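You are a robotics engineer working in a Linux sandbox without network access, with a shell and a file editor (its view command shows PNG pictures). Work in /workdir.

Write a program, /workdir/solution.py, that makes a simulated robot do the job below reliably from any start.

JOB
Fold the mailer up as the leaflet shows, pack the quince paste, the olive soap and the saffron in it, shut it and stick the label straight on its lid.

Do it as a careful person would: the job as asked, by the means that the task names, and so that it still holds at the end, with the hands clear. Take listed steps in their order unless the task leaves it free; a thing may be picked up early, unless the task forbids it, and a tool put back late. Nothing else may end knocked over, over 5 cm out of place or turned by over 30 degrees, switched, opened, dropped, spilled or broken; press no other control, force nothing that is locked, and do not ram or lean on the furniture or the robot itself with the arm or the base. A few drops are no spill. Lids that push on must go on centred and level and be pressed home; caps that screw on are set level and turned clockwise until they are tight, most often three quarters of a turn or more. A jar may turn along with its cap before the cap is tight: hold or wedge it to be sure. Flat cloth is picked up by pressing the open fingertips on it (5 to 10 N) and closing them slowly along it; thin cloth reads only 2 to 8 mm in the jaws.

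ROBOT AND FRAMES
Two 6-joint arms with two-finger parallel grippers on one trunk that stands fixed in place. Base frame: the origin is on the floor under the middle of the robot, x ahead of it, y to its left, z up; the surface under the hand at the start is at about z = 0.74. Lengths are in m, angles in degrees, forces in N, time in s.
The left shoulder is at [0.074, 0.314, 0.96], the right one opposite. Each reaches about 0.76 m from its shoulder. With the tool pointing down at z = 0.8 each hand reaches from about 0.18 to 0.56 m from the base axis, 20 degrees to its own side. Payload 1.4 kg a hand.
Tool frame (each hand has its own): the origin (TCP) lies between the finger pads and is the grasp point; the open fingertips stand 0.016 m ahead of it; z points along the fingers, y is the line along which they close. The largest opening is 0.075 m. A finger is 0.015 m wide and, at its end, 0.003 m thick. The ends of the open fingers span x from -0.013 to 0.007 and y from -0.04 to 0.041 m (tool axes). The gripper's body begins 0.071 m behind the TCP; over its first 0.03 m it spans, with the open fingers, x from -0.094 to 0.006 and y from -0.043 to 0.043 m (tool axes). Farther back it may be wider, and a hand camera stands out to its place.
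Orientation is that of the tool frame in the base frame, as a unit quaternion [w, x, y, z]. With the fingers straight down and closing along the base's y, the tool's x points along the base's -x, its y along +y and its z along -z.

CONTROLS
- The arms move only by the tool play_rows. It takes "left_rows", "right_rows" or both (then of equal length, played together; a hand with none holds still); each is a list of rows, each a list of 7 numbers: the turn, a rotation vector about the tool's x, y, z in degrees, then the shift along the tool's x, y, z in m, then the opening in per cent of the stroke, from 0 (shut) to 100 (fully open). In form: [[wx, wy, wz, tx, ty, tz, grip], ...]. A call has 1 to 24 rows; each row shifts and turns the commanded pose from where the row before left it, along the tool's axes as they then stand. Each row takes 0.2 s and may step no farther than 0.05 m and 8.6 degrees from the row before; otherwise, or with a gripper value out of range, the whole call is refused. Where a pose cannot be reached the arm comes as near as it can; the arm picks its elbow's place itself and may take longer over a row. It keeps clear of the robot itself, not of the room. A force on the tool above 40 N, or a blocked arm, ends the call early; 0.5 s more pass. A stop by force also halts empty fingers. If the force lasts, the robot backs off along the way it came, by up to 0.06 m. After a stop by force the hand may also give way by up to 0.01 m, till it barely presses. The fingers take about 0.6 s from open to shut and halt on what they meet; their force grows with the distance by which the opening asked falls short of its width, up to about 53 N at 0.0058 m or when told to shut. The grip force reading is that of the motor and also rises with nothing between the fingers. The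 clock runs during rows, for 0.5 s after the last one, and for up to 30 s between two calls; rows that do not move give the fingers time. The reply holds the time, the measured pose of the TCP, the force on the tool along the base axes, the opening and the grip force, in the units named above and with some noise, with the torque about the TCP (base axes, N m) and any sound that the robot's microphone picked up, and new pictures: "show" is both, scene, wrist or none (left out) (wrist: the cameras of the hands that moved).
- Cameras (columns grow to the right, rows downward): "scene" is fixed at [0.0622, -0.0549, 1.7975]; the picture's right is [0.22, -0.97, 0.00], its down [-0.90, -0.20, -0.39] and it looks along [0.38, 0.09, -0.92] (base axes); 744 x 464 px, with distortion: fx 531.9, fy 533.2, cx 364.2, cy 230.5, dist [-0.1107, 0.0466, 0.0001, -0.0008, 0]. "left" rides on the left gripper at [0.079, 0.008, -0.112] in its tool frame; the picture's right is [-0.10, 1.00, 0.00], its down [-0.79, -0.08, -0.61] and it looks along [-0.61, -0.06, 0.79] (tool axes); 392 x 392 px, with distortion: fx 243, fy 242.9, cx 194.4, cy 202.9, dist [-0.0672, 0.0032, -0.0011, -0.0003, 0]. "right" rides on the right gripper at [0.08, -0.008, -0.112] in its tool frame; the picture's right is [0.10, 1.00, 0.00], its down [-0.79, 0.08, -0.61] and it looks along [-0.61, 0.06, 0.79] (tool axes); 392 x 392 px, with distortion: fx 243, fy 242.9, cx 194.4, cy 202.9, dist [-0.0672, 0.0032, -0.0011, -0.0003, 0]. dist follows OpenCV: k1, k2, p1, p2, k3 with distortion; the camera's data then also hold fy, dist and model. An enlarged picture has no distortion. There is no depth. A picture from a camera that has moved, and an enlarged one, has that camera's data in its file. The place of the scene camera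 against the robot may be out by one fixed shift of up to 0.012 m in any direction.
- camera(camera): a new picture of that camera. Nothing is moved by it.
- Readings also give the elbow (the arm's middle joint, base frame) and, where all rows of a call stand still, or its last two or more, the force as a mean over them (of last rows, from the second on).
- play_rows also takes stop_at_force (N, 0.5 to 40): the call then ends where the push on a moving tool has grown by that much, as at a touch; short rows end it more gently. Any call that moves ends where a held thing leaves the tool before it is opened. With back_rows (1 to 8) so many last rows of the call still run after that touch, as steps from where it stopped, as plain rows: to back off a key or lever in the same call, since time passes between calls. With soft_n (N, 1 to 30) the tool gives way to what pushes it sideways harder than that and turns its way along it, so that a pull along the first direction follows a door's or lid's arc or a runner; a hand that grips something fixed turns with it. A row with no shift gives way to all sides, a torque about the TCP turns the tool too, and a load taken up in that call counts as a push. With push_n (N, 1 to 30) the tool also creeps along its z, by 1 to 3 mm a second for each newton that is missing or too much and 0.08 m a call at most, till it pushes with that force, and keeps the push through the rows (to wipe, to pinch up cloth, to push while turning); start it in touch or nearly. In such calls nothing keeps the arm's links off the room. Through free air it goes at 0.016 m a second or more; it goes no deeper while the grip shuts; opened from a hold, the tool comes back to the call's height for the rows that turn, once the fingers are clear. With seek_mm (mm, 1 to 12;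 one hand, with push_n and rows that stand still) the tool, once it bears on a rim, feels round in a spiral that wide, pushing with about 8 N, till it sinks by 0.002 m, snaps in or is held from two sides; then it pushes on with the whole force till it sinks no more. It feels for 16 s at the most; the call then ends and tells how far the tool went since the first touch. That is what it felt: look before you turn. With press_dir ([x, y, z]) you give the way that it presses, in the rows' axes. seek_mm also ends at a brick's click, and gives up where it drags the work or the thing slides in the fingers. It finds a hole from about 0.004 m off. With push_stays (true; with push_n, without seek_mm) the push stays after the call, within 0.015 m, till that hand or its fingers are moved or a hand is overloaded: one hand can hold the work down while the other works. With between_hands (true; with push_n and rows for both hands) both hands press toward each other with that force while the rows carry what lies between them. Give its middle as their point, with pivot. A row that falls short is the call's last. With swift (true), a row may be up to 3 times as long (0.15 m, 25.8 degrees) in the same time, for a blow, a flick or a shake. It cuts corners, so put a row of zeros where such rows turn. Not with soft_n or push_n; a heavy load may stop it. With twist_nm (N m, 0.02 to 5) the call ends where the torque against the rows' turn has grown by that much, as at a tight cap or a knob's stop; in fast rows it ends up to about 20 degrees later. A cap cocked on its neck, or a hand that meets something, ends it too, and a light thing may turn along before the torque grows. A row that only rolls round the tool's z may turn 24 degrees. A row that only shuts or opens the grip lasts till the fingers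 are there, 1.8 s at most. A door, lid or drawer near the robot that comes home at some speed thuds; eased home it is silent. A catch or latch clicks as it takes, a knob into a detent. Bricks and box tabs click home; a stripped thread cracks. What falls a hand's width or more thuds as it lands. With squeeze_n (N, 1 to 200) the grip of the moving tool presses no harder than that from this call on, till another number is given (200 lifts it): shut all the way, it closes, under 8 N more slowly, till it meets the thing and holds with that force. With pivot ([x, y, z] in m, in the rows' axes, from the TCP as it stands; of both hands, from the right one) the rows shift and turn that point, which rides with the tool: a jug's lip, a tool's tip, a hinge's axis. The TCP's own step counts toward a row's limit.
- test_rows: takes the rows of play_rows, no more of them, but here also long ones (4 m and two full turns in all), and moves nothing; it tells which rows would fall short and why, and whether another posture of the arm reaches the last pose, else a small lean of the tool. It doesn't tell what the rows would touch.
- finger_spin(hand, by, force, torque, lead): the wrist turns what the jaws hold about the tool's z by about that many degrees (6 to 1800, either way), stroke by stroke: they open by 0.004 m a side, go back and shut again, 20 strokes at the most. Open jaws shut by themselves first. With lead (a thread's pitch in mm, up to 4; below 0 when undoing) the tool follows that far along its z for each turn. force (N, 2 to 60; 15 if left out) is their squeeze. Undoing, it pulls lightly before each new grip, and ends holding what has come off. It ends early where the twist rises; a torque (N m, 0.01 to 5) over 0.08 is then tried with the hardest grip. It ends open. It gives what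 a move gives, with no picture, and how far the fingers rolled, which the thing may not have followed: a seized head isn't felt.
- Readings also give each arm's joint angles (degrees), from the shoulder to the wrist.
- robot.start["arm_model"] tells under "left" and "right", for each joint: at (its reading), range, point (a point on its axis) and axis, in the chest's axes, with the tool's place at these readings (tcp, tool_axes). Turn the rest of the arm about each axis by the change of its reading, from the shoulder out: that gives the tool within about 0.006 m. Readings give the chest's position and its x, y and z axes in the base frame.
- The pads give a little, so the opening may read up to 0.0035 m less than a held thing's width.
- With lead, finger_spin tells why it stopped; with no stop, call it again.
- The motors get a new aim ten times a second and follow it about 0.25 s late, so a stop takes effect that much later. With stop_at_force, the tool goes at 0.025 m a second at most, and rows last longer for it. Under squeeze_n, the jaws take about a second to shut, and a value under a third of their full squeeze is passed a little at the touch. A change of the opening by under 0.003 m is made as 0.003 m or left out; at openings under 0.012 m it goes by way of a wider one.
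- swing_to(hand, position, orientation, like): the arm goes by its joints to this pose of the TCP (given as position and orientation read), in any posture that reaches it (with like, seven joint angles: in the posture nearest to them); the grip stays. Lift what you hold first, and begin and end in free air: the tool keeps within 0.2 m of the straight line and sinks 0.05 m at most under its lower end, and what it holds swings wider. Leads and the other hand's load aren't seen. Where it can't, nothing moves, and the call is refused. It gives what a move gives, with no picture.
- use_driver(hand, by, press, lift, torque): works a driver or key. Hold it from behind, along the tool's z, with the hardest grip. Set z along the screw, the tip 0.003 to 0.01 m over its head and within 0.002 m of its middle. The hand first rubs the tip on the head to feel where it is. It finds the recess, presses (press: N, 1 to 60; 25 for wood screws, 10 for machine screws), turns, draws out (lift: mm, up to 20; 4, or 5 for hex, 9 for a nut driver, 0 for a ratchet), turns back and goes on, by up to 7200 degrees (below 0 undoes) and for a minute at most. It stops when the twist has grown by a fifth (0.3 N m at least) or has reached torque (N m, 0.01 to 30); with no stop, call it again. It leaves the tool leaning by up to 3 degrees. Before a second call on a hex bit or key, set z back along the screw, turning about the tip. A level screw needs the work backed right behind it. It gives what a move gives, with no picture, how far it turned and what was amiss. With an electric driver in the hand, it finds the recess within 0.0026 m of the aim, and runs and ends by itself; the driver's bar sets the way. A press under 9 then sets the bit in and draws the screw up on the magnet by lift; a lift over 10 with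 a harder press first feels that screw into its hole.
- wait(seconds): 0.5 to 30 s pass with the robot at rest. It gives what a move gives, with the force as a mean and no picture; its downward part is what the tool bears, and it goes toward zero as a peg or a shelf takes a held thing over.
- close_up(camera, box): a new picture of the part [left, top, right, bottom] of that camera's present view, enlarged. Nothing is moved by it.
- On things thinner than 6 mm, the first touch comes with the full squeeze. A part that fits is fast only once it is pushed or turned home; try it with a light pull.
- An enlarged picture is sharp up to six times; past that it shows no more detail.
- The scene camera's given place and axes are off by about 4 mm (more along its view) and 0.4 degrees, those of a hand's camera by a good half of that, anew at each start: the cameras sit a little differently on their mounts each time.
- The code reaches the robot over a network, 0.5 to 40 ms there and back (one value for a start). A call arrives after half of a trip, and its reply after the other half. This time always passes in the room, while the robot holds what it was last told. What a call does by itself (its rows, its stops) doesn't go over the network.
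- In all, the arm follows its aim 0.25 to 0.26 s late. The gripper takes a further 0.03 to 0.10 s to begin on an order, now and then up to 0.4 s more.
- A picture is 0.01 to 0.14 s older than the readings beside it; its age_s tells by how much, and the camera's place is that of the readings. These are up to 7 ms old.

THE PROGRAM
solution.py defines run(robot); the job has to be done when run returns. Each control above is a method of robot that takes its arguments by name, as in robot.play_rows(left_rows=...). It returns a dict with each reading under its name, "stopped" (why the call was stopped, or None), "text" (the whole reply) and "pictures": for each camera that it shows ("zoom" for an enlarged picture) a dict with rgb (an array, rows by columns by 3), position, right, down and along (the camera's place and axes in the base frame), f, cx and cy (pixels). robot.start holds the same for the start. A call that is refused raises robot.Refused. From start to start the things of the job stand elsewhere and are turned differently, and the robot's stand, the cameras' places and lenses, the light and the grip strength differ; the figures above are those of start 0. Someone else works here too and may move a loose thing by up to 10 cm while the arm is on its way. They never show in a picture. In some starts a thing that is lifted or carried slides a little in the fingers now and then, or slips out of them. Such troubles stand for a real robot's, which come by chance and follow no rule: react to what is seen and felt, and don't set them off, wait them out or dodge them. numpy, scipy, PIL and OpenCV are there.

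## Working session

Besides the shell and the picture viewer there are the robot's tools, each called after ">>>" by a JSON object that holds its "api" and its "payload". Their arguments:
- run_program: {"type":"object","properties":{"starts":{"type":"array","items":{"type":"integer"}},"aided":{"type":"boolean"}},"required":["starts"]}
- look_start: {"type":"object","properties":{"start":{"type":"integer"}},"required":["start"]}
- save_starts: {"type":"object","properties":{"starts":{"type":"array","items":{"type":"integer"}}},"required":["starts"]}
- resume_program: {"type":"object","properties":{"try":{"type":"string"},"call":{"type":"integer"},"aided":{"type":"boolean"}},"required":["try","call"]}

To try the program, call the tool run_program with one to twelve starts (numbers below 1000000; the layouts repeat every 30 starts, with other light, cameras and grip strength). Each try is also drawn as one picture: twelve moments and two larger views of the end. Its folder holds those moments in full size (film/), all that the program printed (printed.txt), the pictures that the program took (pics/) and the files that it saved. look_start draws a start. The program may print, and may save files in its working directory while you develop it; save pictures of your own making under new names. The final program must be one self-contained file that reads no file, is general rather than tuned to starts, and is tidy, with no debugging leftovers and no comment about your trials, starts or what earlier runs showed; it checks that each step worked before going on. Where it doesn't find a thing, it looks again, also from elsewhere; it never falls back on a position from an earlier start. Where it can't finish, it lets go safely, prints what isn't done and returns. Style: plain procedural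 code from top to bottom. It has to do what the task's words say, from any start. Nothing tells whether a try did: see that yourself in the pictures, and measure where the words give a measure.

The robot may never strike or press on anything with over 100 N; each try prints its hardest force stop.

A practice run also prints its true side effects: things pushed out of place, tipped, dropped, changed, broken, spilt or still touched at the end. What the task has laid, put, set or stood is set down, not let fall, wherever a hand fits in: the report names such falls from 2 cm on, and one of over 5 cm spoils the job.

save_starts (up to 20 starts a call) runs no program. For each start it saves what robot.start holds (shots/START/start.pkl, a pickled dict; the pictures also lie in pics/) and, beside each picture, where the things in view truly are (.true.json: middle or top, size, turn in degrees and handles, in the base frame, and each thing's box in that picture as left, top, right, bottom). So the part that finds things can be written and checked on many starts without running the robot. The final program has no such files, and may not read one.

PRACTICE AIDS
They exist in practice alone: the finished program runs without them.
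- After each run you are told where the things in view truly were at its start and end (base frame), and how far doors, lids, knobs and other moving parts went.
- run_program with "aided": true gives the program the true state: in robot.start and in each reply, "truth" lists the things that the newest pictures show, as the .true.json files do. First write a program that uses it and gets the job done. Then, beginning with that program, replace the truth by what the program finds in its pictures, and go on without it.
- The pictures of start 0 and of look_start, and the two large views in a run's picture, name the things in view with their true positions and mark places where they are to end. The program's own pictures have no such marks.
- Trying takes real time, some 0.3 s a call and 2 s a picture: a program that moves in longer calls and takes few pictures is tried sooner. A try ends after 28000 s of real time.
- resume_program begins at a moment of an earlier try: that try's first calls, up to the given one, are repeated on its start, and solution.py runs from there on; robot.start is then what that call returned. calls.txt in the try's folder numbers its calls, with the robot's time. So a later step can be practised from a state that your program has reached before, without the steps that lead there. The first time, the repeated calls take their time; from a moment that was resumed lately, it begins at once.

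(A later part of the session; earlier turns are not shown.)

```bash
cd /workdir; cat src/7_close.py src/8_run.py; cat dev2/hooks.py dev2/build.py dev2/an.py dev2/fake.py; cat /tmp/s; ls runs | tail -20
```

```text
# ---------------------------------------------------------------- packing and shutting

LID_HINGE = np.array([0.053, 0.065])
LID_LENGTH = 0.1047


def pack_cartons():
    """The quince paste pushes the soap over to the left, and the saffron pushes both."""
    hand_over("right", level(0.40, 0.10, -92), x=0.045, wall=89)
    let_go()
    park()
    pack("olive soap", (-0.032,))
    pack("quince paste", (0.026, 0.002))
    pack("saffron", (0.052, 0.045))


def push_wing(hand):
    """Pushes a wing in with one finger and squeezes it flat on the lid, so that it springs back to square."""
    s, held = SIGN[hand], aimed(OTHER[hand])
    lid = panel_frames({"back": 91, "lid": -12})["lid"]
    R = tool_axes([-s * cos_sin(50)[1], -cos_sin(50)[0], 0], s * X)

    def tip(angle, gap, force=0.0):
        (c, d), radius = cos_sin(angle), np.interp(angle, [20, 50], [0.046, 0.042])
        depth = radius * d + np.interp(angle, [0, 20, 50, 90, 140], [-0.005, 0.004, 0.002, 0.001, 0.004])
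        point = [s * (0.0865 + radius * c + 0.0015 * d), np.interp(angle, [40, 80], [0.166, 0.176]), depth - gap / 2]
        return S["M"] @ lid @ frame(R, point), lid[:3, :3] @ [-s * force * d, 0, force * c], gap
    start = tip(-25, 0.02)[0]
    fly(hand, shifted(backed(start, 0.03), [0.01 * s, 0, 0.02]), gap=0.02)
    go(hand, start, (held, -16 * UP), step=0.02)
    go(hand, [tip(-5, 0.02), tip(10, 0.03, 2), tip(25, 0.045, 3), tip(45, 0.06, 2.5)], step=0.006)
    go(hand, [tip(angle, 0.07, 1.9) for angle in (58, 72, 85, 100, 115, 130)])
    go(hand, [tip(140, 0.056, 1.5), (S["M"] @ lid @ frame(R, [0.046 * s, 0.178, 0.005]), -s * X, 0.0)], step=0.003, hold=3,
       squeeze_n=200)
    pause(3)
    go(hand, [tip(140, 0.056)] + [tip(angle, 0.07) for angle in (120, 100, 80)])
    go(hand, shifted(backed(aimed(hand), 0.04), [0.02 * s, 0, 0.02]), (held, -8 * UP), step=0.03)
    fly(hand, standby(hand), hold=1)
    follow()


def fold_wings():
    hand_over("right", level(0.41, 0.07, -78), x=0.045, wall=88)
    fold("left wing", 97, 84, lambda: push_wing("left"), tries=1)
    hand_over("left", level(0.41, 0.10, -98), x=0.04, lean=1.1, wall=88, height=0.045)
    fold("right wing", 97, 84, lambda: push_wing("right"), tries=1)


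def on_tuck(lid, tuck, x=0.04, radius=0.038):
    """The right hand's pose that pinches the tuck flap from its right corner."""
    c, d = cos_sin(42)
    F = panel_frames({"back": 91, "lid": lid, "tuck": tuck})["tuck"]
    return S["M"] @ F @ frame(tool_axes([-d, -c, 0], X), [x, 0.2237 + radius, 0])


def bend_tuck():
    """Pinches the tuck flap and rolls it in past square; the right hand keeps it there."""
    start = on_tuck(-12, 18)
    fly("right", backed(start, 0.07), gap=0.052)
    go("right", start, step=0.02)
    go("right", start, gap=0.0, squeeze_n=200, hold=1)
    go("right", [(on_tuck(np.interp(angle, [18, 80], [-12, -21]), angle), np.interp(angle, [18, 50], [0, 1]) * (2 * Y - 6 * UP))
                 for angle in np.linspace(18, 108, 13)[1:]], step=0.01, turn=6)


def ridge_axes(lid):
    return leaning(-1, 45, np.interp(lid, [-20, 0, 25, 50, 62, 80, 90], [10, 7, -6, -22, -25, 0, 5]), 0)


def astride_ridge(lid, tuck, radius, force, extra=0.0):
    """The left jaws over the ridge of lid and tuck flap: one finger on the flap at this radius, one behind the lid."""
    m, n, R = np.array(cos_sin(lid)), np.array(cos_sin(lid + tuck)), ridge_axes(lid)
    p = LID_HINGE + LID_LENGTH * np.array([-m[1], m[0]]) + radius * np.array([-n[1], n[0]]) + CARD / 2 * n
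    gap = min(((LID_HINGE - p) @ m + CARD / 2) / abs(R[1:, 1] @ m) + extra, STROKE)
    return finger(S["M"] @ frame(R, [-0.012, *p]), 0.006, -np.sign(R[1, 1]) * gap / 2), np.array([0, *force]), gap


def on_lid(lid, force, gap=0.044):
    """The left hand's rear finger on the lid near the ridge."""
    m, R = np.array(cos_sin(lid)), ridge_axes(lid)
    p = LID_HINGE + (LID_LENGTH - 0.033) * np.array([-m[1], m[0]]) + CARD / 2 * m
    return finger(S["M"] @ frame(R, [-0.012, *p]), 0.006, np.sign(R[1, 1]) * gap / 2), -force * UP, gap


def take_over_tuck():
    """The left jaws come down over the ridge and keep the flap bent, and the right hand leaves."""
    first = astride_ridge(-17, 106, 0.047, (0, 0), 0.016)
    fly("left", [S["M"] @ frame(leaning(-1, 40, -12, 0), [-0.1, -0.02, 0.2]), shifted(first[0], [-0.03, 0, 0.025])], gap=0.068)
    go("left", [first, astride_ridge(-17, 110, 0.047, (0.2, -4), 0.008)])
    go("right", aimed("right"))
    go("right", aimed("right"), gap=0.012, hold=1)
    go("right", [on_tuck(-21, 105, 0.05, 0.07), on_tuck(-21, 95, 0.08, 0.085)], step=0.015)
    fly("right", standby("right"))


def lower_lid():
    """Swings the lid down till the tuck flap is inside the front wall, and presses it home."""
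    go("left", [astride_ridge(*key) for key in (
        (-10, 114, 0.047, (0.5, -4.8), 0.002), (0, 114, 0.047, (0.6, -4.6)), (12, 114, 0.047, (0.6, -4.5)),
        (25, 114, 0.047, (1, -4.5)), (38, 114, 0.047, (1.2, -4.2)), (50, 114, 0.047, (1.5, -4)),
        (56, 114, 0.046, (1.5, -4)), (63, 114, 0.044, (1.5, -4.2)))], step=0.005, hold=1)
    go("left", [on_lid(72, 4.5), on_lid(80, 4.5), on_lid(90, 5)], step=0.004)
    go("left", on_lid(90, 10), hold=5)
    end = on_lid(90, 0)[0]
    go("left", [end, raised(end, 0.01), shifted(end, [0, -0.02, 0.09])])
    park()


def shut_lid():
    carry(level(0.41, 0.10, -90))
    bend_tuck()
    let_go()
    take_over_tuck()
    lower_lid()
    S["angles"]["tuck"] = 88
    see({"lid": 88})
    require(S["angles"]["lid"] > 84, "the lid doesn't stay shut")


# ---------------------------------------------------------------- the label

LABEL_PLACE = np.array([0.019, 0.0, 0.064])


def label_grip(pitch, turn):
    """The hand's pose on the label's free end, in the label's frame: the jaws' plane is pitched, the hand turned in it."""
    return frame(rot(X, -pitch) @ rot(UP, turn) @ tool_axes(Y, X), [0, -0.029, 0.003])


def laying(turn, slope, pitch, height=0.0):
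    """The hand's pose with the label's far end over its place on the lid and its near end raised by the slope."""
    far = LABEL_PLACE + [0, 0.042, height]
    return S["M"] @ frame(label_grip(pitch, turn)[:3, :3], far + rot(X, -slope) @ (-0.071 * Y))


def take_label():
    """Pinches the end that overhangs the feeder and peels the label off; returns the hand's turn on it."""
    L = find("label")
    grips = [(pitch, turn) for pitch in (30, 40, 50) for turn in (-15, 0, -25, 15)]
    usable = [grip for grip in grips if fits("right", L @ label_grip(*grip), 0.03, but=["label", "feeder"])
              and best_joints("right", laying(grip[1], 8, 30))[1] < 0.5]
    pitch, turn = usable[0] if usable else min(grips, key=lambda grip: best_joints("right", L @ label_grip(*grip))[1])

    def moved(back, up):
        return L @ shift([0, -back, up]) @ label_grip(pitch, turn)
    fly("right", [moved(0.02, 0.1), moved(0.03, 0.03)], gap=0.034)
    go("right", [moved(0.022, 0), moved(0, 0)], step=0.01, hold=1)
    go("right", moved(0, 0), gap=0.0, squeeze_n=15, hold=2)
    go("right", [moved(-0.003, 0.012), moved(-0.008, 0.03), moved(-0.01, 0.055)], step=0.004)
    go("right", moved(0, 0.11), step=0.015)
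    return turn


def lay_label(turn):
    """Lays the label down from its far end on; the left hand keeps it there while the right slides off the glue."""
    fly("right", laying(turn, 30, 30, 0.05))
    go("right", laying(turn, 30, 30, 0.008), hold=1)
    go("right", [laying(turn, slope, max(slope, 26)) for slope in (30, 20, 12, 8)], step=0.004, hold=1)
    press("left", LABEL_PLACE + 0.016 * Y, [0.6, -0.25, -0.8], 7, (0, 0, 0.04), camera=0.3 * Y - X)
    end = aimed("right")
    go("right", end, gap=0.006, hold=2)
    go("right", [shifted(end, [0, -0.016, 0.002]), shifted(end, [0, -0.026, 0.004])], step=0.004)
    go("right", [shifted(end, [0, -0.028, 0.03]), shifted(end, [0.1, -0.01, 0.06])], step=0.02)
    fly("right", parked("right"))
    unpress("left", (0, 0, 0.025))


def press_label():
    """Dabs the label down along its whole length."""
    def over(y, height):
        return finger(at(LABEL_PLACE + [0, y, height], [0.05, 0.25, -1], -Y), x=0.006)
    fly("left", over(0.012, 0.02), gap=0.03)
    for y in (0.012, -0.001, -0.013, -0.025, -0.037, 0.025, 0.037):
        go("left", [over(y, 0.008), over(y, 0.002), over(y, 0), *[(over(y, -0.001), -8 * UP)] * 3, over(y, 0), over(y, 0.008)],
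           step=0.012)
    go("left", over(0, 0.05), step=0.02)
    park()


def stick_label():
    lay_label(take_label())
    press_label()


# ---------------------------------------------------------------- the job

STEPS = [(survey, "find the mailer"), (clear_table, "clear the place of work"), (lay_out, "lay the blank out"),
         (lift_flaps, "break the first creases"), (fold_back_wall, "fold the back wall"),
         (fold_front_wall, "fold the front wall"), (fold_right_side, "fold the right side"),
         (fold_left_side, "fold the left side"), (pack_cartons, "pack the cartons"), (fold_wings, "fold the wings"),
         (shut_lid, "shut the lid"), (stick_label, "stick the label on")]


def withdraw():
    """Takes all force off, opens the hands and parks them."""
    for hand in HANDS:
        try:
            go(hand, pose(hand), gap=min(opening(hand) + 0.015, STROKE), hold=2)
            go(hand, raised(backed(aimed(hand), 0.04), 0.05), step=0.015)
            fly(hand, parked(hand))
        except Trouble as trouble:
            print(f"The {hand} hand stays where it is: {trouble}.")
    S.update(held=None, load=None)


def run(robot):
    begin(robot)
    for k, (step, _) in enumerate(STEPS):
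        try:
            step()
        except Trouble as trouble:
            print(f"Gave up: {trouble}. Not done: {', '.join(name for _, name in STEPS[k:])}.")
            withdraw()
            return
    print("The mailer is folded, packed, shut and labelled.")
# ================= development hooks
import sys as _sys, pickle as _pk, traceback as _tb, time as _time, functools as _ft
D = dict(n=0, truth={}, gauge=np.eye(4), log=[], shots=[], cheat=False, depth=0, fresh=[])
_NAMES = {"front wall": "front", "back wall": "back", "lid": "lid", "tuck flap": "tuck"}
for _s in HANDS:
    for _a, _b in (("front ear", "front ear"), ("back ear", "back ear"), ("lid wing", "wing"), ("outer wall", "outer"), ("wall top", "top"), ("inner wall", "inner")):
        _NAMES[f"{_s} {_a}"] = f"{_s} {_b}"
def _short(k): return ''.join(w[0] for w in k.split()).upper() if ' ' in k else k[:2]
def say(*a): print(*a, file=D['out'])
def true_angles(): return {_NAMES[k[7:]]: t["now"] for k, t in D["truth"].items() if "now" in t and k[7:] in _NAMES}
def true_pose(name="mailer"):
    t = D["truth"].get(name)
    if t is None: return None
    z = TABLE + CARD / 2 if name == "mailer" else t["centre"][2] - t["size"][2] / 2
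    return D["gauge"] @ level(*t["centre"][:2], t["yaw"], z)
def fmt(T): return 'None' if T is None else f"({T[0,3]*1000:.0f},{T[1,3]*1000:.0f},{yaw_of(T):.1f})"
def off(A, B):
    if A is None or B is None: return '-'
    E = np.linalg.inv(B) @ A
    return f"[{E[0,3]*1000:.1f},{E[1,3]*1000:.1f},{yaw_of(E):.1f}]"
def state():
    M = true_pose()
    return f"M{fmt(M)} t{D['truth'].get('mailer',{}).get('tilt')} mine{off(S['M'], M)} " + ' '.join(f"{_short(k)}{v:.0f}" for k, v in sorted(true_angles().items()) if abs(v) > 1.5)
_call = call
def call(name, **kw):
    r = _call(name, **kw)
    D["n"] += 1
    if "truth" in r:
        D["truth"].update({t["name"]: t for t in r["truth"]}); D["fresh"] = [t["name"] for t in r["truth"]]
    stack = [f.name for f in _tb.extract_stack() if f.filename == __file__ and f.name not in ('call', 'drive', 'go', 'fly', 'wrapper', 'run', 'experiment', 'steps', '<lambda>')]
    line = next((f.lineno for f in _tb.extract_stack()[::-1] if f.name == stack[-1]), 0) if stack else 0
    if "left_position" in r:
        Mi = np.linalg.inv(S["M"]); s = f"{D['n']} {r.get('time_s', 0):.0f}s {stack[-1] if stack else ''}:{line}"
        for h in HANDS:
            if h + "_rows" in kw:
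                T, A = pose(h), aimed(h)
                s += f" |{h[0]} p{np.round(apply(Mi, T[:3, 3]) * 1000).astype(int).tolist()} e{np.round(Mi[:3, :3] @ (T[:3, 3] - A[:3, 3]) * 1000).astype(int).tolist()} F{np.round(Mi[:3, :3] @ r[h + '_ft_force']).astype(int).tolist()} g{r[h + '_opening'] * 1000:.0f}"
        s = s.replace(', ', ',')
        if "truth" in r: s += ' |' + state()
        heard = [l for l in r["text"].splitlines() if "heard" in l.lower()]
        if r.get("stopped") or "out of reach" in r["text"] or heard:
            note = f"  !! {D['n']} {stack[-1] if stack else ''}:{line} {r.get('stopped') or ''} {' '.join(heard)} " + ' '.join(l for l in r['text'].splitlines() if 'out of reach' in l)[:200]
            s += '\n' + note
            if "held thing" not in note: say(note[:260])
        print(s, file=D['calls'])
        D["log"].append(dict(n=D["n"], fn=stack, line=line, q={h: joints(h) for h in HANDS}, aim={h: S[h]["aim"] for h in HANDS}, gap={h: r[h + "_opening"] for h in HANDS},
                             F={h: r[h + "_ft_force"] for h in HANDS}, errors={h: S[h]["errors"] for h in HANDS}, M=S["M"], true=true_pose(), angles=true_angles(), mine=dict(S["angles"])))
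    return r
_snapshot = snapshot
def snapshot(camera, box=None):
    pic = _snapshot(camera, box)
    stack = [f.name for f in _tb.extract_stack() if f.filename == __file__ and f.name not in ('wrapper', 'run', 'experiment', 'steps', '<lambda>', 'snapshot')]
    D["shots"].append(dict(n=D["n"], fn=stack, pic={k: (cv2.imencode('.png', v)[1] if k == 'rgb' else v) for k, v in pic.items() if k != 'log'}, truth=dict(D["truth"]), fresh=D["fresh"], gauge=D["gauge"],
                           M=S["M"], angles=dict(S["angles"]), q={h: joints(h) for h in HANDS}, tip={h: pose(h) for h in HANDS}, gap={h: opening(h) for h in HANDS}, held=S["held"], ask=D.get("ask"),
                           things=dict(S["things"])))
    return pic
def checkpoint():
    _pk.dump(({k: v for k, v in S.items() if k != "robot" and k not in HANDS}, {h: {**S[h], "sightings": S[h]["sightings"] if not S["angles"] else []} for h in HANDS},
              {k: D[k] for k in ("n", "truth", "gauge")}), open(f"S{D['n']}.pkl", "wb"))
def _wrap(name, save):
    f = globals()[name]
    @_ft.wraps(f)
    def wrapper(*a, **kw):
        if save and not __import__('os').path.exists(f"S{D['n']}.pkl"): checkpoint()
        n0, t0 = D["n"], S["reply"].get("time_s", 0)
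        args = ','.join(fmt(x) if isinstance(x, np.ndarray) and x.shape == (4, 4) else str(x) for x in a if not callable(x))
        D["depth"] += 1
        try:
            r = f(*a, **kw)
        except Trouble as e:
            say(f"{'.' * D['depth']}{name}({args}) @{n0}-{D['n']} TROUBLE {e} {state()}"); raise
        finally:
            D["depth"] -= 1
        extra = state()
        if name == "find": extra = f"{fmt(r)} off{off(r, true_pose(a[0]))}" + ('' if S["things"][a[0]][1] == SIZES[a[0]] else ' STANDS')
< truncated lines 291-330 >
...   checkpoint(); say(f"== {k} {step.__name__} @{D['n']} {S['reply'].get('time_s', 0):.0f}s real {_time.time() - D['t0']:.0f}s cpu {_time.process_time():.0f}s")
        step()
def run(robot):
    D.update(out=open("log.txt", "w", buffering=1), calls=open("calls_log.txt", "w", buffering=1), t0=_time.time(), n=0, log=[], shots=[], truth={}, gauge=np.eye(4), gauged=False)
    np.set_printoptions(precision=1, suppress=True)
    begin(robot)
    if RESUME:
        s, arms, d = _pk.load(open(f"/workdir/runs/{RESUME[0]}/S{RESUME[1]}.pkl", "rb"))
        S.update(s); S.update(arms); D.update(d, gauged=True)
    try:
        experiment()
    except Trouble as e:
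        say("TROUBLE", e, [f"{f.name}:{f.lineno}" for f in _tb.extract_tb(e.__traceback__) if f.name not in ('wrapper', 'run', 'experiment', 'steps', 'require')])
        try:
            scene_of(apply(S["M"], corners([0.4, 0.4, 0.2])), 0); [snapshot(h) for h in HANDS]
        except Exception: pass
    except Exception:
        say(_tb.format_exc()[-900:])
    finally:
        checkpoint(); say(f"== end @{D['n']} {S['reply'].get('time_s', 0):.0f}s real {_time.time() - D['t0']:.0f}s cpu {_time.process_time():.0f}s", state())
        _pk.dump(D["log"], open("log.pkl", "wb")); _pk.dump(D["shots"], open("shots.pkl", "wb"))
"""python3 dev2/build.py            -> the plain program in solution.py (and dev2/prog.py)
python3 dev2/build.py 'code' [RUN N] -> program + hooks; code runs in place of run()'s body (steps(a,b) runs steps)."""
import sys,glob,textwrap
src='\n\n'.join(open(f).read().strip('\n')+'\n' for f in sorted(glob.glob('/workdir/src/[0-9]*.py')))
open('/workdir/dev2/prog.py','w').write(src)
if len(sys.argv)>1:
    if sys.argv[1]=='-': sys.exit()
    src+='\n\n'+open('/workdir/dev2/hooks.py').read()+f'\nRESUME={tuple(sys.argv[2:4])!r}\n\ndef experiment():\n'+textwrap.indent(sys.argv[1],'    ')+'\n'
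open('/workdir/solution.py','w').write(src)
import sys,pickle,glob,types; sys.path[:0]=['/workdir/dev2','/workdir/dev']
import prog as P
from prog import *
np.set_printoptions(precision=1,suppress=True,linewidth=200)
def load(run,n):
    s,arms,d=pickle.load(open(f'/workdir/runs/{run}/S{n}.pkl','rb')); S.clear(); S.update(s); S.update(arms); return d
def log(run): return {e['n']:e for e in pickle.load(open(f'/workdir/runs/{run}/log.pkl','rb'))}
def shots(run):
    out=pickle.load(open(f'/workdir/runs/{run}/shots.pkl','rb'))
    return out
def opened(shot):
    p=dict(shot['pic']); p['rgb']=cv2.imdecode(p['rgb'],1); p['log']=np.log(cv2.GaussianBlur(np.float32(p['rgb']),(0,0),0.7)+4); return p
"""A robot without physics or pictures, to try the planning."""
import sys,types,pickle,json,glob,time,traceback; sys.path[:0]=['/workdir/dev2','/workdir/dev']
import prog as P
from prog import *
from th import things
W={}
def fake_call(name,**kw):
    r=dict(S['reply']); r.update(text='heard: click',stopped=None)
    if name=='play_rows':
        W['t']+=0.2*len(kw.get('left_rows') or kw['right_rows'])+0.5; W['calls']+=1
        for h in HANDS:
            if h+'_rows' in kw:
                q=S[h]['aim']; q=q-S[h]['errors'][:6]-FLEX*torques(h,q,S[h]['push'],1.0); a=np.zeros(7); a[JOINTS]=q; r[h+'_joint angles']=a
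                T=chain(h,q)[0]; x,y,z,w=Rotation.from_matrix(T[:3,:3]).as_quat(); r[h+'_position']=T[:3,3]; r[h+'_orientation']=[w,x,y,z]
                r[h+'_opening']=S[h]['gap']+(0.004 if kw.get('squeeze_n')==7 else 0)
    if name=='wait': W['t']+=kw['seconds']
    S['reply']=r; return r
P.call=fake_call
def true(name):
    t=W['things'][name]; return level(*t['centre'][:2],t['yaw'],TABLE+CARD/2 if name=='mailer' else P.HEIGHTS[name])
def setup(k,errors=0):
    st=pickle.load(open(f'/workdir/shots/{k}/start.pkl','rb'))
    begin(types.SimpleNamespace(start=st,Refused=KeyError)); W.update(t=0,calls=0,things=things(k),k=k)
    W['at']={n:true(n) for n in ('mailer','label',*CARTONS) if n in W['things']}
    S['M']=W['at']['mailer']
    rng=np.random.default_rng(k)
    for h in HANDS: S[h]['errors'][:6]=errors*rng.uniform(-1,1,6); start_afresh(h)
def find(name):
    S['things'][name]=W['at'][name],SIZES[name]
    if name=='label': S['things']['feeder']=W['at'][name]@FEEDER,SIZES['feeder']
    return W['at'][name]
P.find=find; P.snapshot=lambda *a:None; P.fit_thing=lambda name,pic,T,least=0:(T,SIZES[name])
def see(creases={},**kw): S['angles'].update(creases)
P.see=see; P.find_blank=lambda:True; P.find_leaflet=lambda:np.array([[0.75,0.1,TABLE]])
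_wp=P.waiting_place
def wp(name,*a):
    C=_wp(name,*a); W['at'][name]=C; W.setdefault('moves',[]).append((name,a,C[:2,3].round(2).tolist())); return C
P.waiting_place=wp
_sh=P.shove
def sh(name):
    r=_sh(name); W.setdefault('moves',[]).append(('shove',name,r)); W['at'][name]=shift([0.05,0,0])@W['at'][name]; return r
P.shove=sh
_drag=P.drag
def drag(goal):
    _drag(goal); W['drags']=W.get('drags',0)+1; M=between(S['M'],goal,10)[7]; S['M']=level(*M[:2,3],yaw_of(M))
P.drag=drag
def sight(hand,views):
    W.setdefault('views',[]).append(int(sum(best_joints(hand,viewing(hand,apply(S['M'],0.03*Y),l,r))[1]<1 for l,r in views)))
P.sight=sight
if __name__=='__main__':
    a,b=int(sys.argv[2]),int(sys.argv[3])
    for k in eval(sys.argv[1]):
        W.clear(); t0=time.time()
        try:
            setup(k,float(sys.argv[4]) if sys.argv[4:] else 0)
            park(); [sight(h,VIEWS[:3]) for h in HANDS]; out=''
            for step,_ in STEPS[a:b]:
                step(); out+=f" {W['t']:.0f}"
        except Exception as e:
            out+=f" {e!r} "+str([f"{f.name}:{f.lineno}" for f in traceback.extract_tb(e.__traceback__)][1:])
        print(k,out,'calls',W['calls'],'views',W.get('views'),'drags',W.get('drags'),W.get('moves'),f"cpu {time.time()-t0:.0f}",flush=True)
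#!/bin/bash
# summary of a run's starts: /tmp/s [prefix] [tail lines]
cd /workdir; p=${1:-$(ls runs | tail -1 | cut -c1-3)}
for d in runs/${p}_*; do echo "## $d"; tail -${2:-3} $d/log.txt | cut -c1-${3:-230}; done
068_start10
069_start10
070_start10
071_start10
072_start10
073_start10
074_start10
075_start19
075_start2
075_start28
076_start0
076_start10
076_start15
076_start19
076_start25
076_start28
076_start32
076_start6
077_start0
078_start0
```

```bash
cd /workdir; sed -n 74,118p dev2/hooks.py; cat dev/tools.py | head -60; sed -n 1,60p dev/view.py
```

```text
        extra = state()
        if name == "find": extra = f"{fmt(r)} off{off(r, true_pose(a[0]))}" + ('' if S["things"][a[0]][1] == SIZES[a[0]] else ' STANDS')
        if name in ("pick", "shove", "stow"):
            t = D["truth"].get(a[0]); extra = f"{r} " + (f"{fmt(true_pose(a[0]))} in box{off(true_pose(a[0]), true_pose())} z{t['centre'][2]} t{t['tilt']}" if t else '')
        if name in ("take_label", "lay_label", "press_label"):
            t = D["truth"].get("label"); extra += f" label{off(true_pose('label'), true_pose())} z{t['foot_top_z']} t{t['tilt']}" if t else ''
        if name == "sight": extra = f"{len(S[a[0]]['sightings'])} views miss{np.round(calibrate(a[0]), 1)} err{np.round(S[a[0]]['errors'][:6], 1)} {np.round(S[a[0]]['errors'][6:9] * 1000)}"; args = a[0]
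        say(f"{'.' * (D['depth'] + 1)}{name}({args}) @{n0}-{D['n']} {S['reply'].get('time_s', 0):.0f}s {extra}")
        return r
    globals()[name] = wrapper
_find_blank = find_blank
def find_blank():
    r = _find_blank()
    if "mailer" in D["truth"] and not D.get("gauged"):
        D["gauge"] = np.eye(4); D["gauge"] = S["M"] @ np.linalg.inv(true_pose()); D["gauged"] = True
    return r
_see = see
def see(creases={}, **kw):
    D["ask"] = dict(creases)
    if not D["cheat"]:
        r = _see(creases, **kw)
        ta = true_angles()
        say('.' * (D['depth'] + 1) + f"see @{D['n']} {off(S['M'], true_pose())} " + ' '.join(f"{_short(k)}{S['angles'][k]:.0f}/{ta.get(k, np.nan):.0f}" for k in creases))
        return r
    F = panel_frames({**S["angles"], **creases})
    pts = np.vstack([apply(S["M"] @ F[k], np.c_[p[3], np.zeros(len(p[3]))]) for k, p in PANELS.items()])
    scene_of(pts, 0.03)
    for h in HANDS:
        if not (S["held"] and S["held"][0] == h): snapshot(h)
    for k in creases:
        if not any(_NAMES.get(t[7:]) == k for t in D["fresh"]):
            scene_of(apply(S["M"] @ F[k], np.c_[PANELS[k][3], np.zeros(len(PANELS[k][3]))]), 0.0)
    S["M"] = true_pose(); S["M"] = level(*S["M"][:2, 3], yaw_of(S["M"]))
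    ta = true_angles()
    S["angles"].update({k: ta.get(k, v) for k, v in creases.items()})
for _n in ("sight find shove pick drag break_crease raise_back crease_back push_front_wall pinch carry hand_over push_ear stand_back_wall_up roll_side latch_side "
           "stow pack push_wing bend_tuck take_over_tuck lower_lid take_label lay_label press_label").split():
    if _n in globals(): _wrap(_n, _n not in ("find", "sight", "pick"))
def steps(a=0, b=99, cheat=None):
    if cheat is not None: D["cheat"] = cheat
    for k, (step, name) in list(enumerate(STEPS))[a:b]:
        checkpoint(); say(f"== {k} {step.__name__} @{D['n']} {S['reply'].get('time_s', 0):.0f}s real {_time.time() - D['t0']:.0f}s cpu {_time.process_time():.0f}s")
        step()
def run(robot):
    D.update(out=open("log.txt", "w", buffering=1), calls=open("calls_log.txt", "w", buffering=1), t0=_time.time(), n=0, log=[], shots=[], truth={}, gauge=np.eye(4), gauged=False)
import json, numpy as np, cv2
from PIL import Image
def load(path):
    p=json.load(open(path.replace('.png','')+'.json'))
    for k in ('position','right','down','along','dist'):
        if k in p: p[k]=np.array(p[k],float)
    p['rgb']=np.array(Image.open(path.replace('.png','')+'.png').convert('RGB'))
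    return p
def sheet(ims,cols,out='/tmp/z.png',scale=1.0,labels=None):
    ims=[np.array(Image.open(i).convert('RGB')) if isinstance(i,str) else i for i in ims]
    if scale!=1: ims=[cv2.resize(i,None,fx=scale,fy=scale,interpolation=cv2.INTER_AREA if scale<1 else cv2.INTER_CUBIC) for i in ims]
    h=max(i.shape[0] for i in ims); w=max(i.shape[1] for i in ims)
    rows=-(-len(ims)//cols)
    W=np.zeros((h*rows,w*cols,3),np.uint8)
    for j,i in enumerate(ims):
        if i.ndim==2: i=np.dstack([i]*3)
        y,x=(j//cols)*h,(j%cols)*w
        W[y:y+i.shape[0],x:x+i.shape[1]]=i
        if labels: cv2.putText(W,str(labels[j]),(x+4,y+16),0,0.55,(0,255,255),2 if w>500 else 1)
    Image.fromarray(W).save(out)
"""Offline clearance check and drawing of planned poses."""
from motion import *
from scipy.spatial import ConvexHull, cKDTree
import pickle
from PIL import Image

def _box(x0,x1,y0,y1,z0,z1): return np.array([(x,y,z) for x in (x0,x1) for y in (y0,y1) for z in (z0,z1)])
def _cyl(a,b,r,n=10):
    a,b=np.array(a,float),np.array(b,float); d=unit(b-a); u=unit(np.cross(d,[0.3,0.5,0.81])); v=np.cross(d,u)
    return np.array([p+r*(np.cos(t)*u+np.sin(t)*v) for p in (a,b) for t in np.arange(n)*2*np.pi/n])
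def hand_parts(gap):
    out={}
    for s in (1,-1):
        lv=lambda z,x0,t,t0=0:[(x,s*(gap/2+y),z) for x in (x0,0.006) for y in (t0,t)]
        out[f'tip{s}']=np.array(lv(0,-0.008,0.003)+lv(-0.03,-0.028,0.007))
        out[f'fin{s}']=np.array(lv(-0.03,-0.028,0.007)+lv(-0.055,-0.052,0.017,0.002))
        out[f'root{s}']=np.array(lv(-0.055,-0.052,0.017,0.002)+lv(-0.073,-0.092,0.024,0.004)+lv(-0.087,-0.092,0.024,0.004))
    out['body']=_box(-0.094,0.006,-0.043,0.043,-0.108,-0.083)
    out['motor']=_cyl((-0.044,0,-0.108),(-0.044,0,-0.16),0.032)
    out['stick']=_cyl((-0.01,0,-0.14),(0.08,0,-0.14),0.009)
    out['cam']=_box(0.066,0.104,-0.022,0.022,-0.152,-0.116)
    return out
def arm_parts(hand,q,gap=0):
    T,p,a=chain(hand,q); T=T@TIP
    out={k:apply(T,v) for k,v in hand_parts(gap).items()}
    if S.get('load',{}).get(hand) is not None: out['load']=apply(T,S['load'][hand])
    z=T[:3,2]; c=apply(T,[-0.044,0,-0.1823]); u=unit(p[4]-c)
    out['yoke']=np.vstack([_cyl(c-0.03*u,c+0.04*u,0.025),_cyl(c+0.015*z,c+0.035*z,0.031)])
    out['wrist']=np.vstack([_cyl(p[3]-0.04*a[3],p[3]+0.04*a[3],0.031),_cyl(p[4],p[4]+0.025*u,0.029)])
    out['nose']=_cyl(p[4],p[4]+0.06*u,0.030)
    out['fore']=_cyl(p[2],p[3],0.036); out['upper']=_cyl(p[1],p[2],0.04)
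    return out
def surface(v,step=0.006):
    h=ConvexHull(v); pts=[]
    for t in v[h.simplices]:
        n=int(max(np.linalg.norm(t-np.roll(t,1,0),axis=1))/step)+1
        i,j=np.triu_indices(n+1); a,b=i/n,(n-j)/n
        pts.append(t[0]+np.outer(a,t[1]-t[0])+np.outer(b,t[2]-t[0]))
    return np.vstack(pts)
def card_pts(M,ang,step=0.004):
    F=panel_frames(M,ang); out={}
    for k,p in PANELS.items():
        poly=np.array(p[3],np.float32); lo,hi=poly.min(0),poly.max(0)
        g=[(x,y,0) for x in np.linspace(lo[0],hi[0],int((hi[0]-lo[0])/step)+2) for y in np.linspace(lo[1],hi[1],int((hi[1]-lo[1])/step)+2) if cv2.pointPolygonTest(poly,(x,y),True)>=-5e-4]
        out[k]=g
    return {k:apply(F[k],g) for k,g in out.items()}
_flat=None
def cards(M,ang):
    global _flat
    if _flat is None: _flat=card_pts(np.eye(4),{})
    F=panel_frames(M,ang)
    return {k:apply(F[k],g) for k,g in _flat.items()}
def sdist(v,pts):
    e=ConvexHull(v).equations
    return (pts@e[:,:3].T+e[:,3]).max(1).min()
def clear(qs,M,ang,gaps={},limit=0.008,extra={}):
    """Near misses (mm) of the hands with card, table, robot plate and each other."""
    C=cards(M,ang); out=[]; parts={h:arm_parts(h,q,gaps.get(h,0)) for h,q in qs.items()}
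    for h,P in parts.items():
        for n,v in P.items():
```

```bash
cd /workdir; cat runs/076_start10/log.txt | cut -c1-260 | tail -32; ls runs/076_start10 | head -70 | tr '\n' ' '; du -sh runs; df -h /workdir | tail -1
```

```text
.drag((410,100,0.0)) @53-58 105s M(414,102,5.8) t0 mine[1.1,-0.5,1.2] 
.drag((410,100,0.0)) @60-65 122s M(414,102,5.8) t0 mine[0.6,-0.6,0.5] 
.drag((410,100,0.0)) @67-72 138s M(414,102,5.8) t0 mine[0.5,-0.6,0.4] 
.drag((410,100,0.0)) @74-79 154s M(414,102,5.8) t0 mine[0.5,-0.6,0.4] 
.drag((410,100,0.0)) @81-86 171s M(413,102,4.8) t0 mine[1.5,-0.7,1.1] 
.drag((410,100,0.0)) @88-93 187s M(413,102,4.8) t0 mine[1.3,-0.8,0.8] 
.drag((410,100,0.0)) @95-100 203s M(413,102,4.8) t0 mine[1.4,-0.8,0.7] 
.drag((410,100,0.0)) @102-107 219s M(413,102,4.8) t0 mine[1.3,-0.7,0.4] 
.drag((410,100,0.0)) @109-114 235s M(414,102,4.8) t0 mine[0.3,-0.6,0.3] 
.sight(left) @116-125 249s 6 views miss[1.7 1.7 1.1 1.6 0.8 1.2] err[ 0.2 -0.9  1.  -5.5 -0.7  3.3] [-4.  3.  7.]
.sight(right) @125-134 265s 6 views miss[0.6 1.4 0.7 1.4 0.7 0.8] err[-0.1 -1.7  1.4 -1.9  0.1 -0.8] [12.  1. -0.]
== 3 lift_flaps @134 265s real 375s cpu 18s
.break_crease(front,-0.045,0.0643) @134-142 287s M(414,100,4.8) t0 mine[0.8,1.5,0.2] fr24
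.break_crease(tuck,0.0,0.0589) @146-154 304s M(414,100,4.8) t0 mine[0.0,0.0,-0.0] fr24 tu25
== 4 fold_back_wall @157 304s real 431s cpu 19s
.raise_back() @157-165 329s M(415,94,2.8) t0 mine[-0.7,6.0,2.0] ba49 fr24 tu25
.crease_back() @165-176 353s M(417,87,0.8) t0 mine[-2.8,12.1,4.0] ba92 fr23 LBE-37 li-14 RBE-37 tu20
== 5 fold_front_wall @179 353s real 509s cpu 20s
.push_front_wall() @179-191 382s M(417,87,0.8) t0 mine[-0.0,0.0,-0.0] ba92 fr86 LBE-37 LFE-22 li-14 RBE-37 RFE-22 tu20
== 6 fold_right_side @194 382s real 552s cpu 20s
.pinch(left,0.045,0.35) @194-197 386s M(417,86,0.8) t0 mine[0.0,1.0,-0.0] ba91 fr85 LBE-37 LFE-22 li-14 RBE-37 RFE-22 tu20
.carry((420,150,-98.0)) @197-199 393s M(425,148,-98.2) t0 mine[-0.0,-0.5,0.8] ba88 fr86 LBE-37 LFE-22 li-14 RBE-37 RFE-22 tu20
..pinch(left) @206-209 406s M(431,147,-97.2) t0 mine[0.2,-2.0,0.0] ba87 fr85 LBE-37 LFE-22 li-14 RBE-37 RFE-22 tu20
..carry((420,150,-98.0)) @209-210 409s M(420,150,-98.2) t0 mine[2.8,-1.0,0.4] ba87 fr86 LBE-37 LFE-22 li-14 RBE-37 RFE-22 tu20
.hand_over(left,(420,150,-98.0)) @199-210 409s M(420,150,-98.2) t0 mine[2.8,-1.0,0.4] ba87 fr86 LBE-37 LFE-22 li-14 RBE-37 RFE-22 tu20
.push_ear(right,back) @213-221 428s M(420,150,-98.2) t0 mine[2.7,-0.3,0.4] ba80 fr86 LBE-37 LFE-22 li-14 RBE91 RFE-22 tu20
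.push_ear(right,front) @224-232 446s M(420,150,-98.2) t0 mine[2.8,-1.1,0.4] ba80 fr86 LBE-37 LFE-22 li-14 RBE91 RFE88 tu20
.stand_back_wall_up(right) @234-237 453s M(420,150,-98.2) t0 mine[0.0,0.0,0.0] ba92 fr86 LBE-37 LFE-22 li-11 RBE91 RFE88 tu20
.roll_side(right) @237-244 470s M(423,154,-96.2) t0 mine[1.1,-0.7,-0.6] ba91 fr87 LBE-37 LFE-22 li-11 RBE91 RFE89 RI74 RO88 RT74 tu20
.latch_side(right) @244-260 TROUBLE the right side's tabs don't click M(423,153,-96.2) t0 mine[0.1,-0.8,-0.6] ba90 fr87 LBE-37 LFE-22 li-12 RBE89 RFE88 RI65 RO51 RT41 tu20
TROUBLE the right side's tabs don't click ['fold_right_side:1419', 'fold_side:1407', 'latch_side:1401']
== end @263 504s real 842s cpu 22s M(423,153,-96.2) t0 mine[0.1,-0.8,-0.6] ba90 fr87 LBE-37 LFE-22 li-12 RBE89 RFE88 RI65 RO51 RT41 tu20
S0.pkl S102.pkl S109.pkl S134.pkl S146.pkl S157.pkl S165.pkl S179.pkl S194.pkl S197.pkl S199.pkl S206.pkl S209.pkl S21.pkl S213.pkl S224.pkl S234.pkl S237.pkl S244.pkl S263.pkl S29.pkl S32.pkl S39.pkl S46.pkl S53.pkl S60.pkl S67.pkl S74.pkl S81.pkl S88.pkl S95.pkl calls.txt calls_log.txt film film.png log.pkl log.txt pics printed.txt shots.pkl solution.py 3.1G	runs
/dev/vda        252G  4.6G   77G   6% /
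```

```bash
cd /workdir; sed -i 's/f.filename == __file__/f.filename == say.__code__.co_filename/' dev2/hooks.py; grep -n "^24[0-9]\|^25[0-9]\|!!" runs/076_start10/calls_log.txt | cut -c1-250 | tail -24; ls runs/076_start10/pics | head -80 | tr '\n' ' '
```

```text
159:240 457s roll_side:1372 |r p[202,-12,40] e[4,3,-2] F[6,-3,3] g0 |M(425,158,-98.2) t11 mine[8.6,-3.8,0.0] ba92 fr86 LBE-37 LFE-29 LO8 LT2 li-11 RBE91 RFE88 tu20
160:241 460s roll_side:1373 |l p[-57,-56,33] e[-2,0,-3] F[-8,1,14] g2 |r p[187,-6,59] e[0,2,4] F[4,-1,-1] g0 |M(423,157,-97.2) t0 mine[7.3,-2.1,-1.0] ba92 fr87 LBE-37 LFE-22 li-11 RBE91 RFE88 RI11 RO24 RT12 tu20
161:242 463s roll_side:1377 |l p[-54,-56,34] e[1,1,-2] F[-4,3,8] g2 |r p[86,-7,112] e[-3,1,4] F[1,0,1] g0 |M(424,157,-96.2) t0 mine[4.1,-1.3,-0.6] ba92 fr86 LBE-37 LFE-22 li-11 RBE91 RFE89 RI6 RO87 RT7 tu20
162:243 466s roll_side:1379 |l p[-52,-58,34] e[3,-1,-2] F[-6,0,15] g2 |r p[71,-5,83] e[-6,-1,3] F[6,-3,1] g58 |M(423,154,-96.2) t0 mine[1.1,-0.7,-0.6] ba92 fr87 LBE-37 LFE-22 li-11 RBE91 RFE90 RI14 RO90 RT36 tu20
163:244 470s roll_side:1381 |r p[75,-4,31] e[-4,4,4] F[3,-1,2] g34 |M(423,154,-96.2) t0 mine[1.1,-0.7,-0.6] ba91 fr87 LBE-37 LFE-22 li-11 RBE91 RFE89 RI74 RO88 RT74 tu20
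164:245 471s latch_side:1391 |l p[-52,-58,34] e[3,-1,-2] F[0,0,15] g2 |r p[75,-4,22] e[-4,4,6] F[5,-1,1] g32 |M(423,154,-96.2) t0 mine[1.1,-0.7,-0.6] ba91 fr87 LBE-37 LFE-22 li-11 RBE89 RFE89 RI80 RO88 RT77 tu20
165:246 473s latch_side:1392 |r p[88,-2,19] e[-2,6,2] F[-4,2,-1] g9 |M(423,154,-96.2) t0 mine[1.1,-0.7,-0.6] ba91 fr87 LBE-37 LFE-22 li-11 RBE90 RFE90 RI111 RO90 RT69 tu20
166:247 475s latch_side:1396 |r p[86,-5,33] e[-4,3,-1] F[-2,1,-2] g14 |M(423,154,-96.2) t0 mine[1.1,-0.7,-0.6] ba91 fr87 LBE-37 LFE-22 li-11 RBE90 RFE90 RI107 RO90 RT67 tu20
167:248 478s latch_side:1397 |r p[87,-5,24] e[-2,3,6] F[0,0,7] g9 |M(423,154,-96.2) t0 mine[1.1,-0.7,-0.6] ba91 fr87 LBE-37 LFE-22 li-11 RBE90 RFE90 RI109 RO90 RT71 tu20
168:249 480s latch_side:1398 |r p[87,-5,24] e[-2,3,7] F[0,-2,1] g9 |M(423,154,-96.2) t0 mine[1.1,-0.7,-0.6] ba91 fr87 LBE-37 LFE-22 li-11 RBE90 RFE90 RI109 RO90 RT71 tu20
169:250 482s latch_side:1396 |r p[86,-2,36] e[-3,6,2] F[-2,1,-2] g14 |M(423,154,-96.2) t0 mine[1.1,-0.7,-0.6] ba91 fr87 LBE-37 LFE-22 li-11 RBE90 RFE90 RI107 RO90 RT66 tu20
170:251 485s latch_side:1397 |r p[87,-3,24] e[-2,5,6] F[0,0,6] g9 |M(423,154,-96.2) t0 mine[1.1,-0.7,-0.6] ba91 fr87 LBE-37 LFE-22 li-11 RBE90 RFE90 RI109 RO90 RT71 tu20
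171:252 486s latch_side:1398 |r p[87,-3,24] e[-2,5,7] F[2,-2,0] g9 |M(423,154,-96.2) t0 mine[1.1,-0.7,-0.6] ba91 fr87 LBE-37 LFE-22 li-11 RBE90 RFE90 RI109 RO90 RT71 tu20
172:253 488s latch_side:1396 |r p[86,-3,34] e[-4,5,0] F[-1,-1,-2] g15 |M(423,154,-96.2) t0 mine[1.1,-0.7,-0.6] ba91 fr87 LBE-37 LFE-22 li-11 RBE90 RFE90 RI107 RO90 RT66 tu20
173:254 492s latch_side:1397 |r p[88,-3,28] e[-2,5,10] F[3,-1,8] g9 |M(423,154,-96.2) t0 mine[1.1,-0.7,-0.6] ba91 fr87 LBE-37 LFE-22 li-11 RBE90 RFE90 RI109 RO90 RT71 tu20
174:255 493s latch_side:1398 |r p[87,-3,28] e[-2,5,11] F[0,-1,0] g9 |M(423,154,-96.2) t0 mine[1.1,-0.7,-0.6] ba91 fr87 LBE-37 LFE-22 li-11 RBE90 RFE90 RI109 RO90 RT71 tu20
175:256 495s latch_side:1396 |r p[87,-2,37] e[-3,6,3] F[4,-2,-2] g12 |M(423,154,-96.2) t0 mine[1.1,-0.7,-0.6] ba91 fr87 LBE-37 LFE-22 li-11 RBE90 RFE90 RI108 RO90 RT67 tu20
176:257 498s latch_side:1397 |r p[88,-2,36] e[-2,6,18] F[-2,0,14] g9 |M(423,153,-96.2) t0 mine[0.1,-0.8,-0.6] ba91 fr87 LBE-37 LFE-22 li-11 RBE90 RFE90 RI110 RO90 RT70 tu20
177:258 499s latch_side:1398 |r p[88,-2,36] e[-2,6,19] F[2,-2,2] g9 |M(423,153,-96.2) t0 mine[0.1,-0.8,-0.6] ba91 fr87 LBE-37 LFE-22 li-11 RBE90 RFE90 RI110 RO90 RT70 tu20
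178:259 502s latch_side:1399 |r p[92,-6,91] e[3,2,1] F[1,0,-2] g24 |M(423,153,-96.2) t0 mine[0.1,-0.8,-0.6] ba91 fr87 LBE-37 LFE-22 li-12 RBE89 RFE88 RI65 RO51 RT41 tu20
000_left.json 000_left.png 000_right.json 000_right.png 000_scene.json 000_scene.png 002_zoom.json 002_zoom.png 003_zoom.json 003_zoom.png 006_left.json 006_left.png 008_left.json 008_left.png 011_left.json 011_left.png 013_zoom.json 013_zoom.png 014_zoom.json 014_zoom.png 017_right.json 017_right.png 019_right.json 019_right.png 022_right.json 022_right.png 025_zoom.json 025_zoom.png 026_zoom.json 026_zoom.png 027_zoom.json 027_zoom.png 028_zoom.json 028_zoom.png 029_zoom.json 029_zoom.png 030_zoom.json 030_zoom.png 031_zoom.json 031_zoom.png 032_zoom.json 032_zoom.png 033_zoom.json 033_zoom.png 034_zoom.json 034_zoom.png 035_zoom.json 035_zoom.png 036_zoom.json 036_zoom.png 037_zoom.json 037_zoom.png 046_zoom.json 046_zoom.png 047_zoom.json 047_zoom.png 055_zoom.json 055_zoom.png 056_zoom.json 056_zoom.png 065_zoom.json 065_zoom.png 066_zoom.json 066_zoom.png 074_zoom.json 074_zoom.png 075_zoom.json 075_zoom.png 083_zoom.json 083_zoom.png 084_zoom.json 084_zoom.png 092_zoom.json 092_zoom.png 093_zoom.json 093_zoom.png 101_zoom.json 101_zoom.png 102_zoom.json 102_zoom.png 
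```

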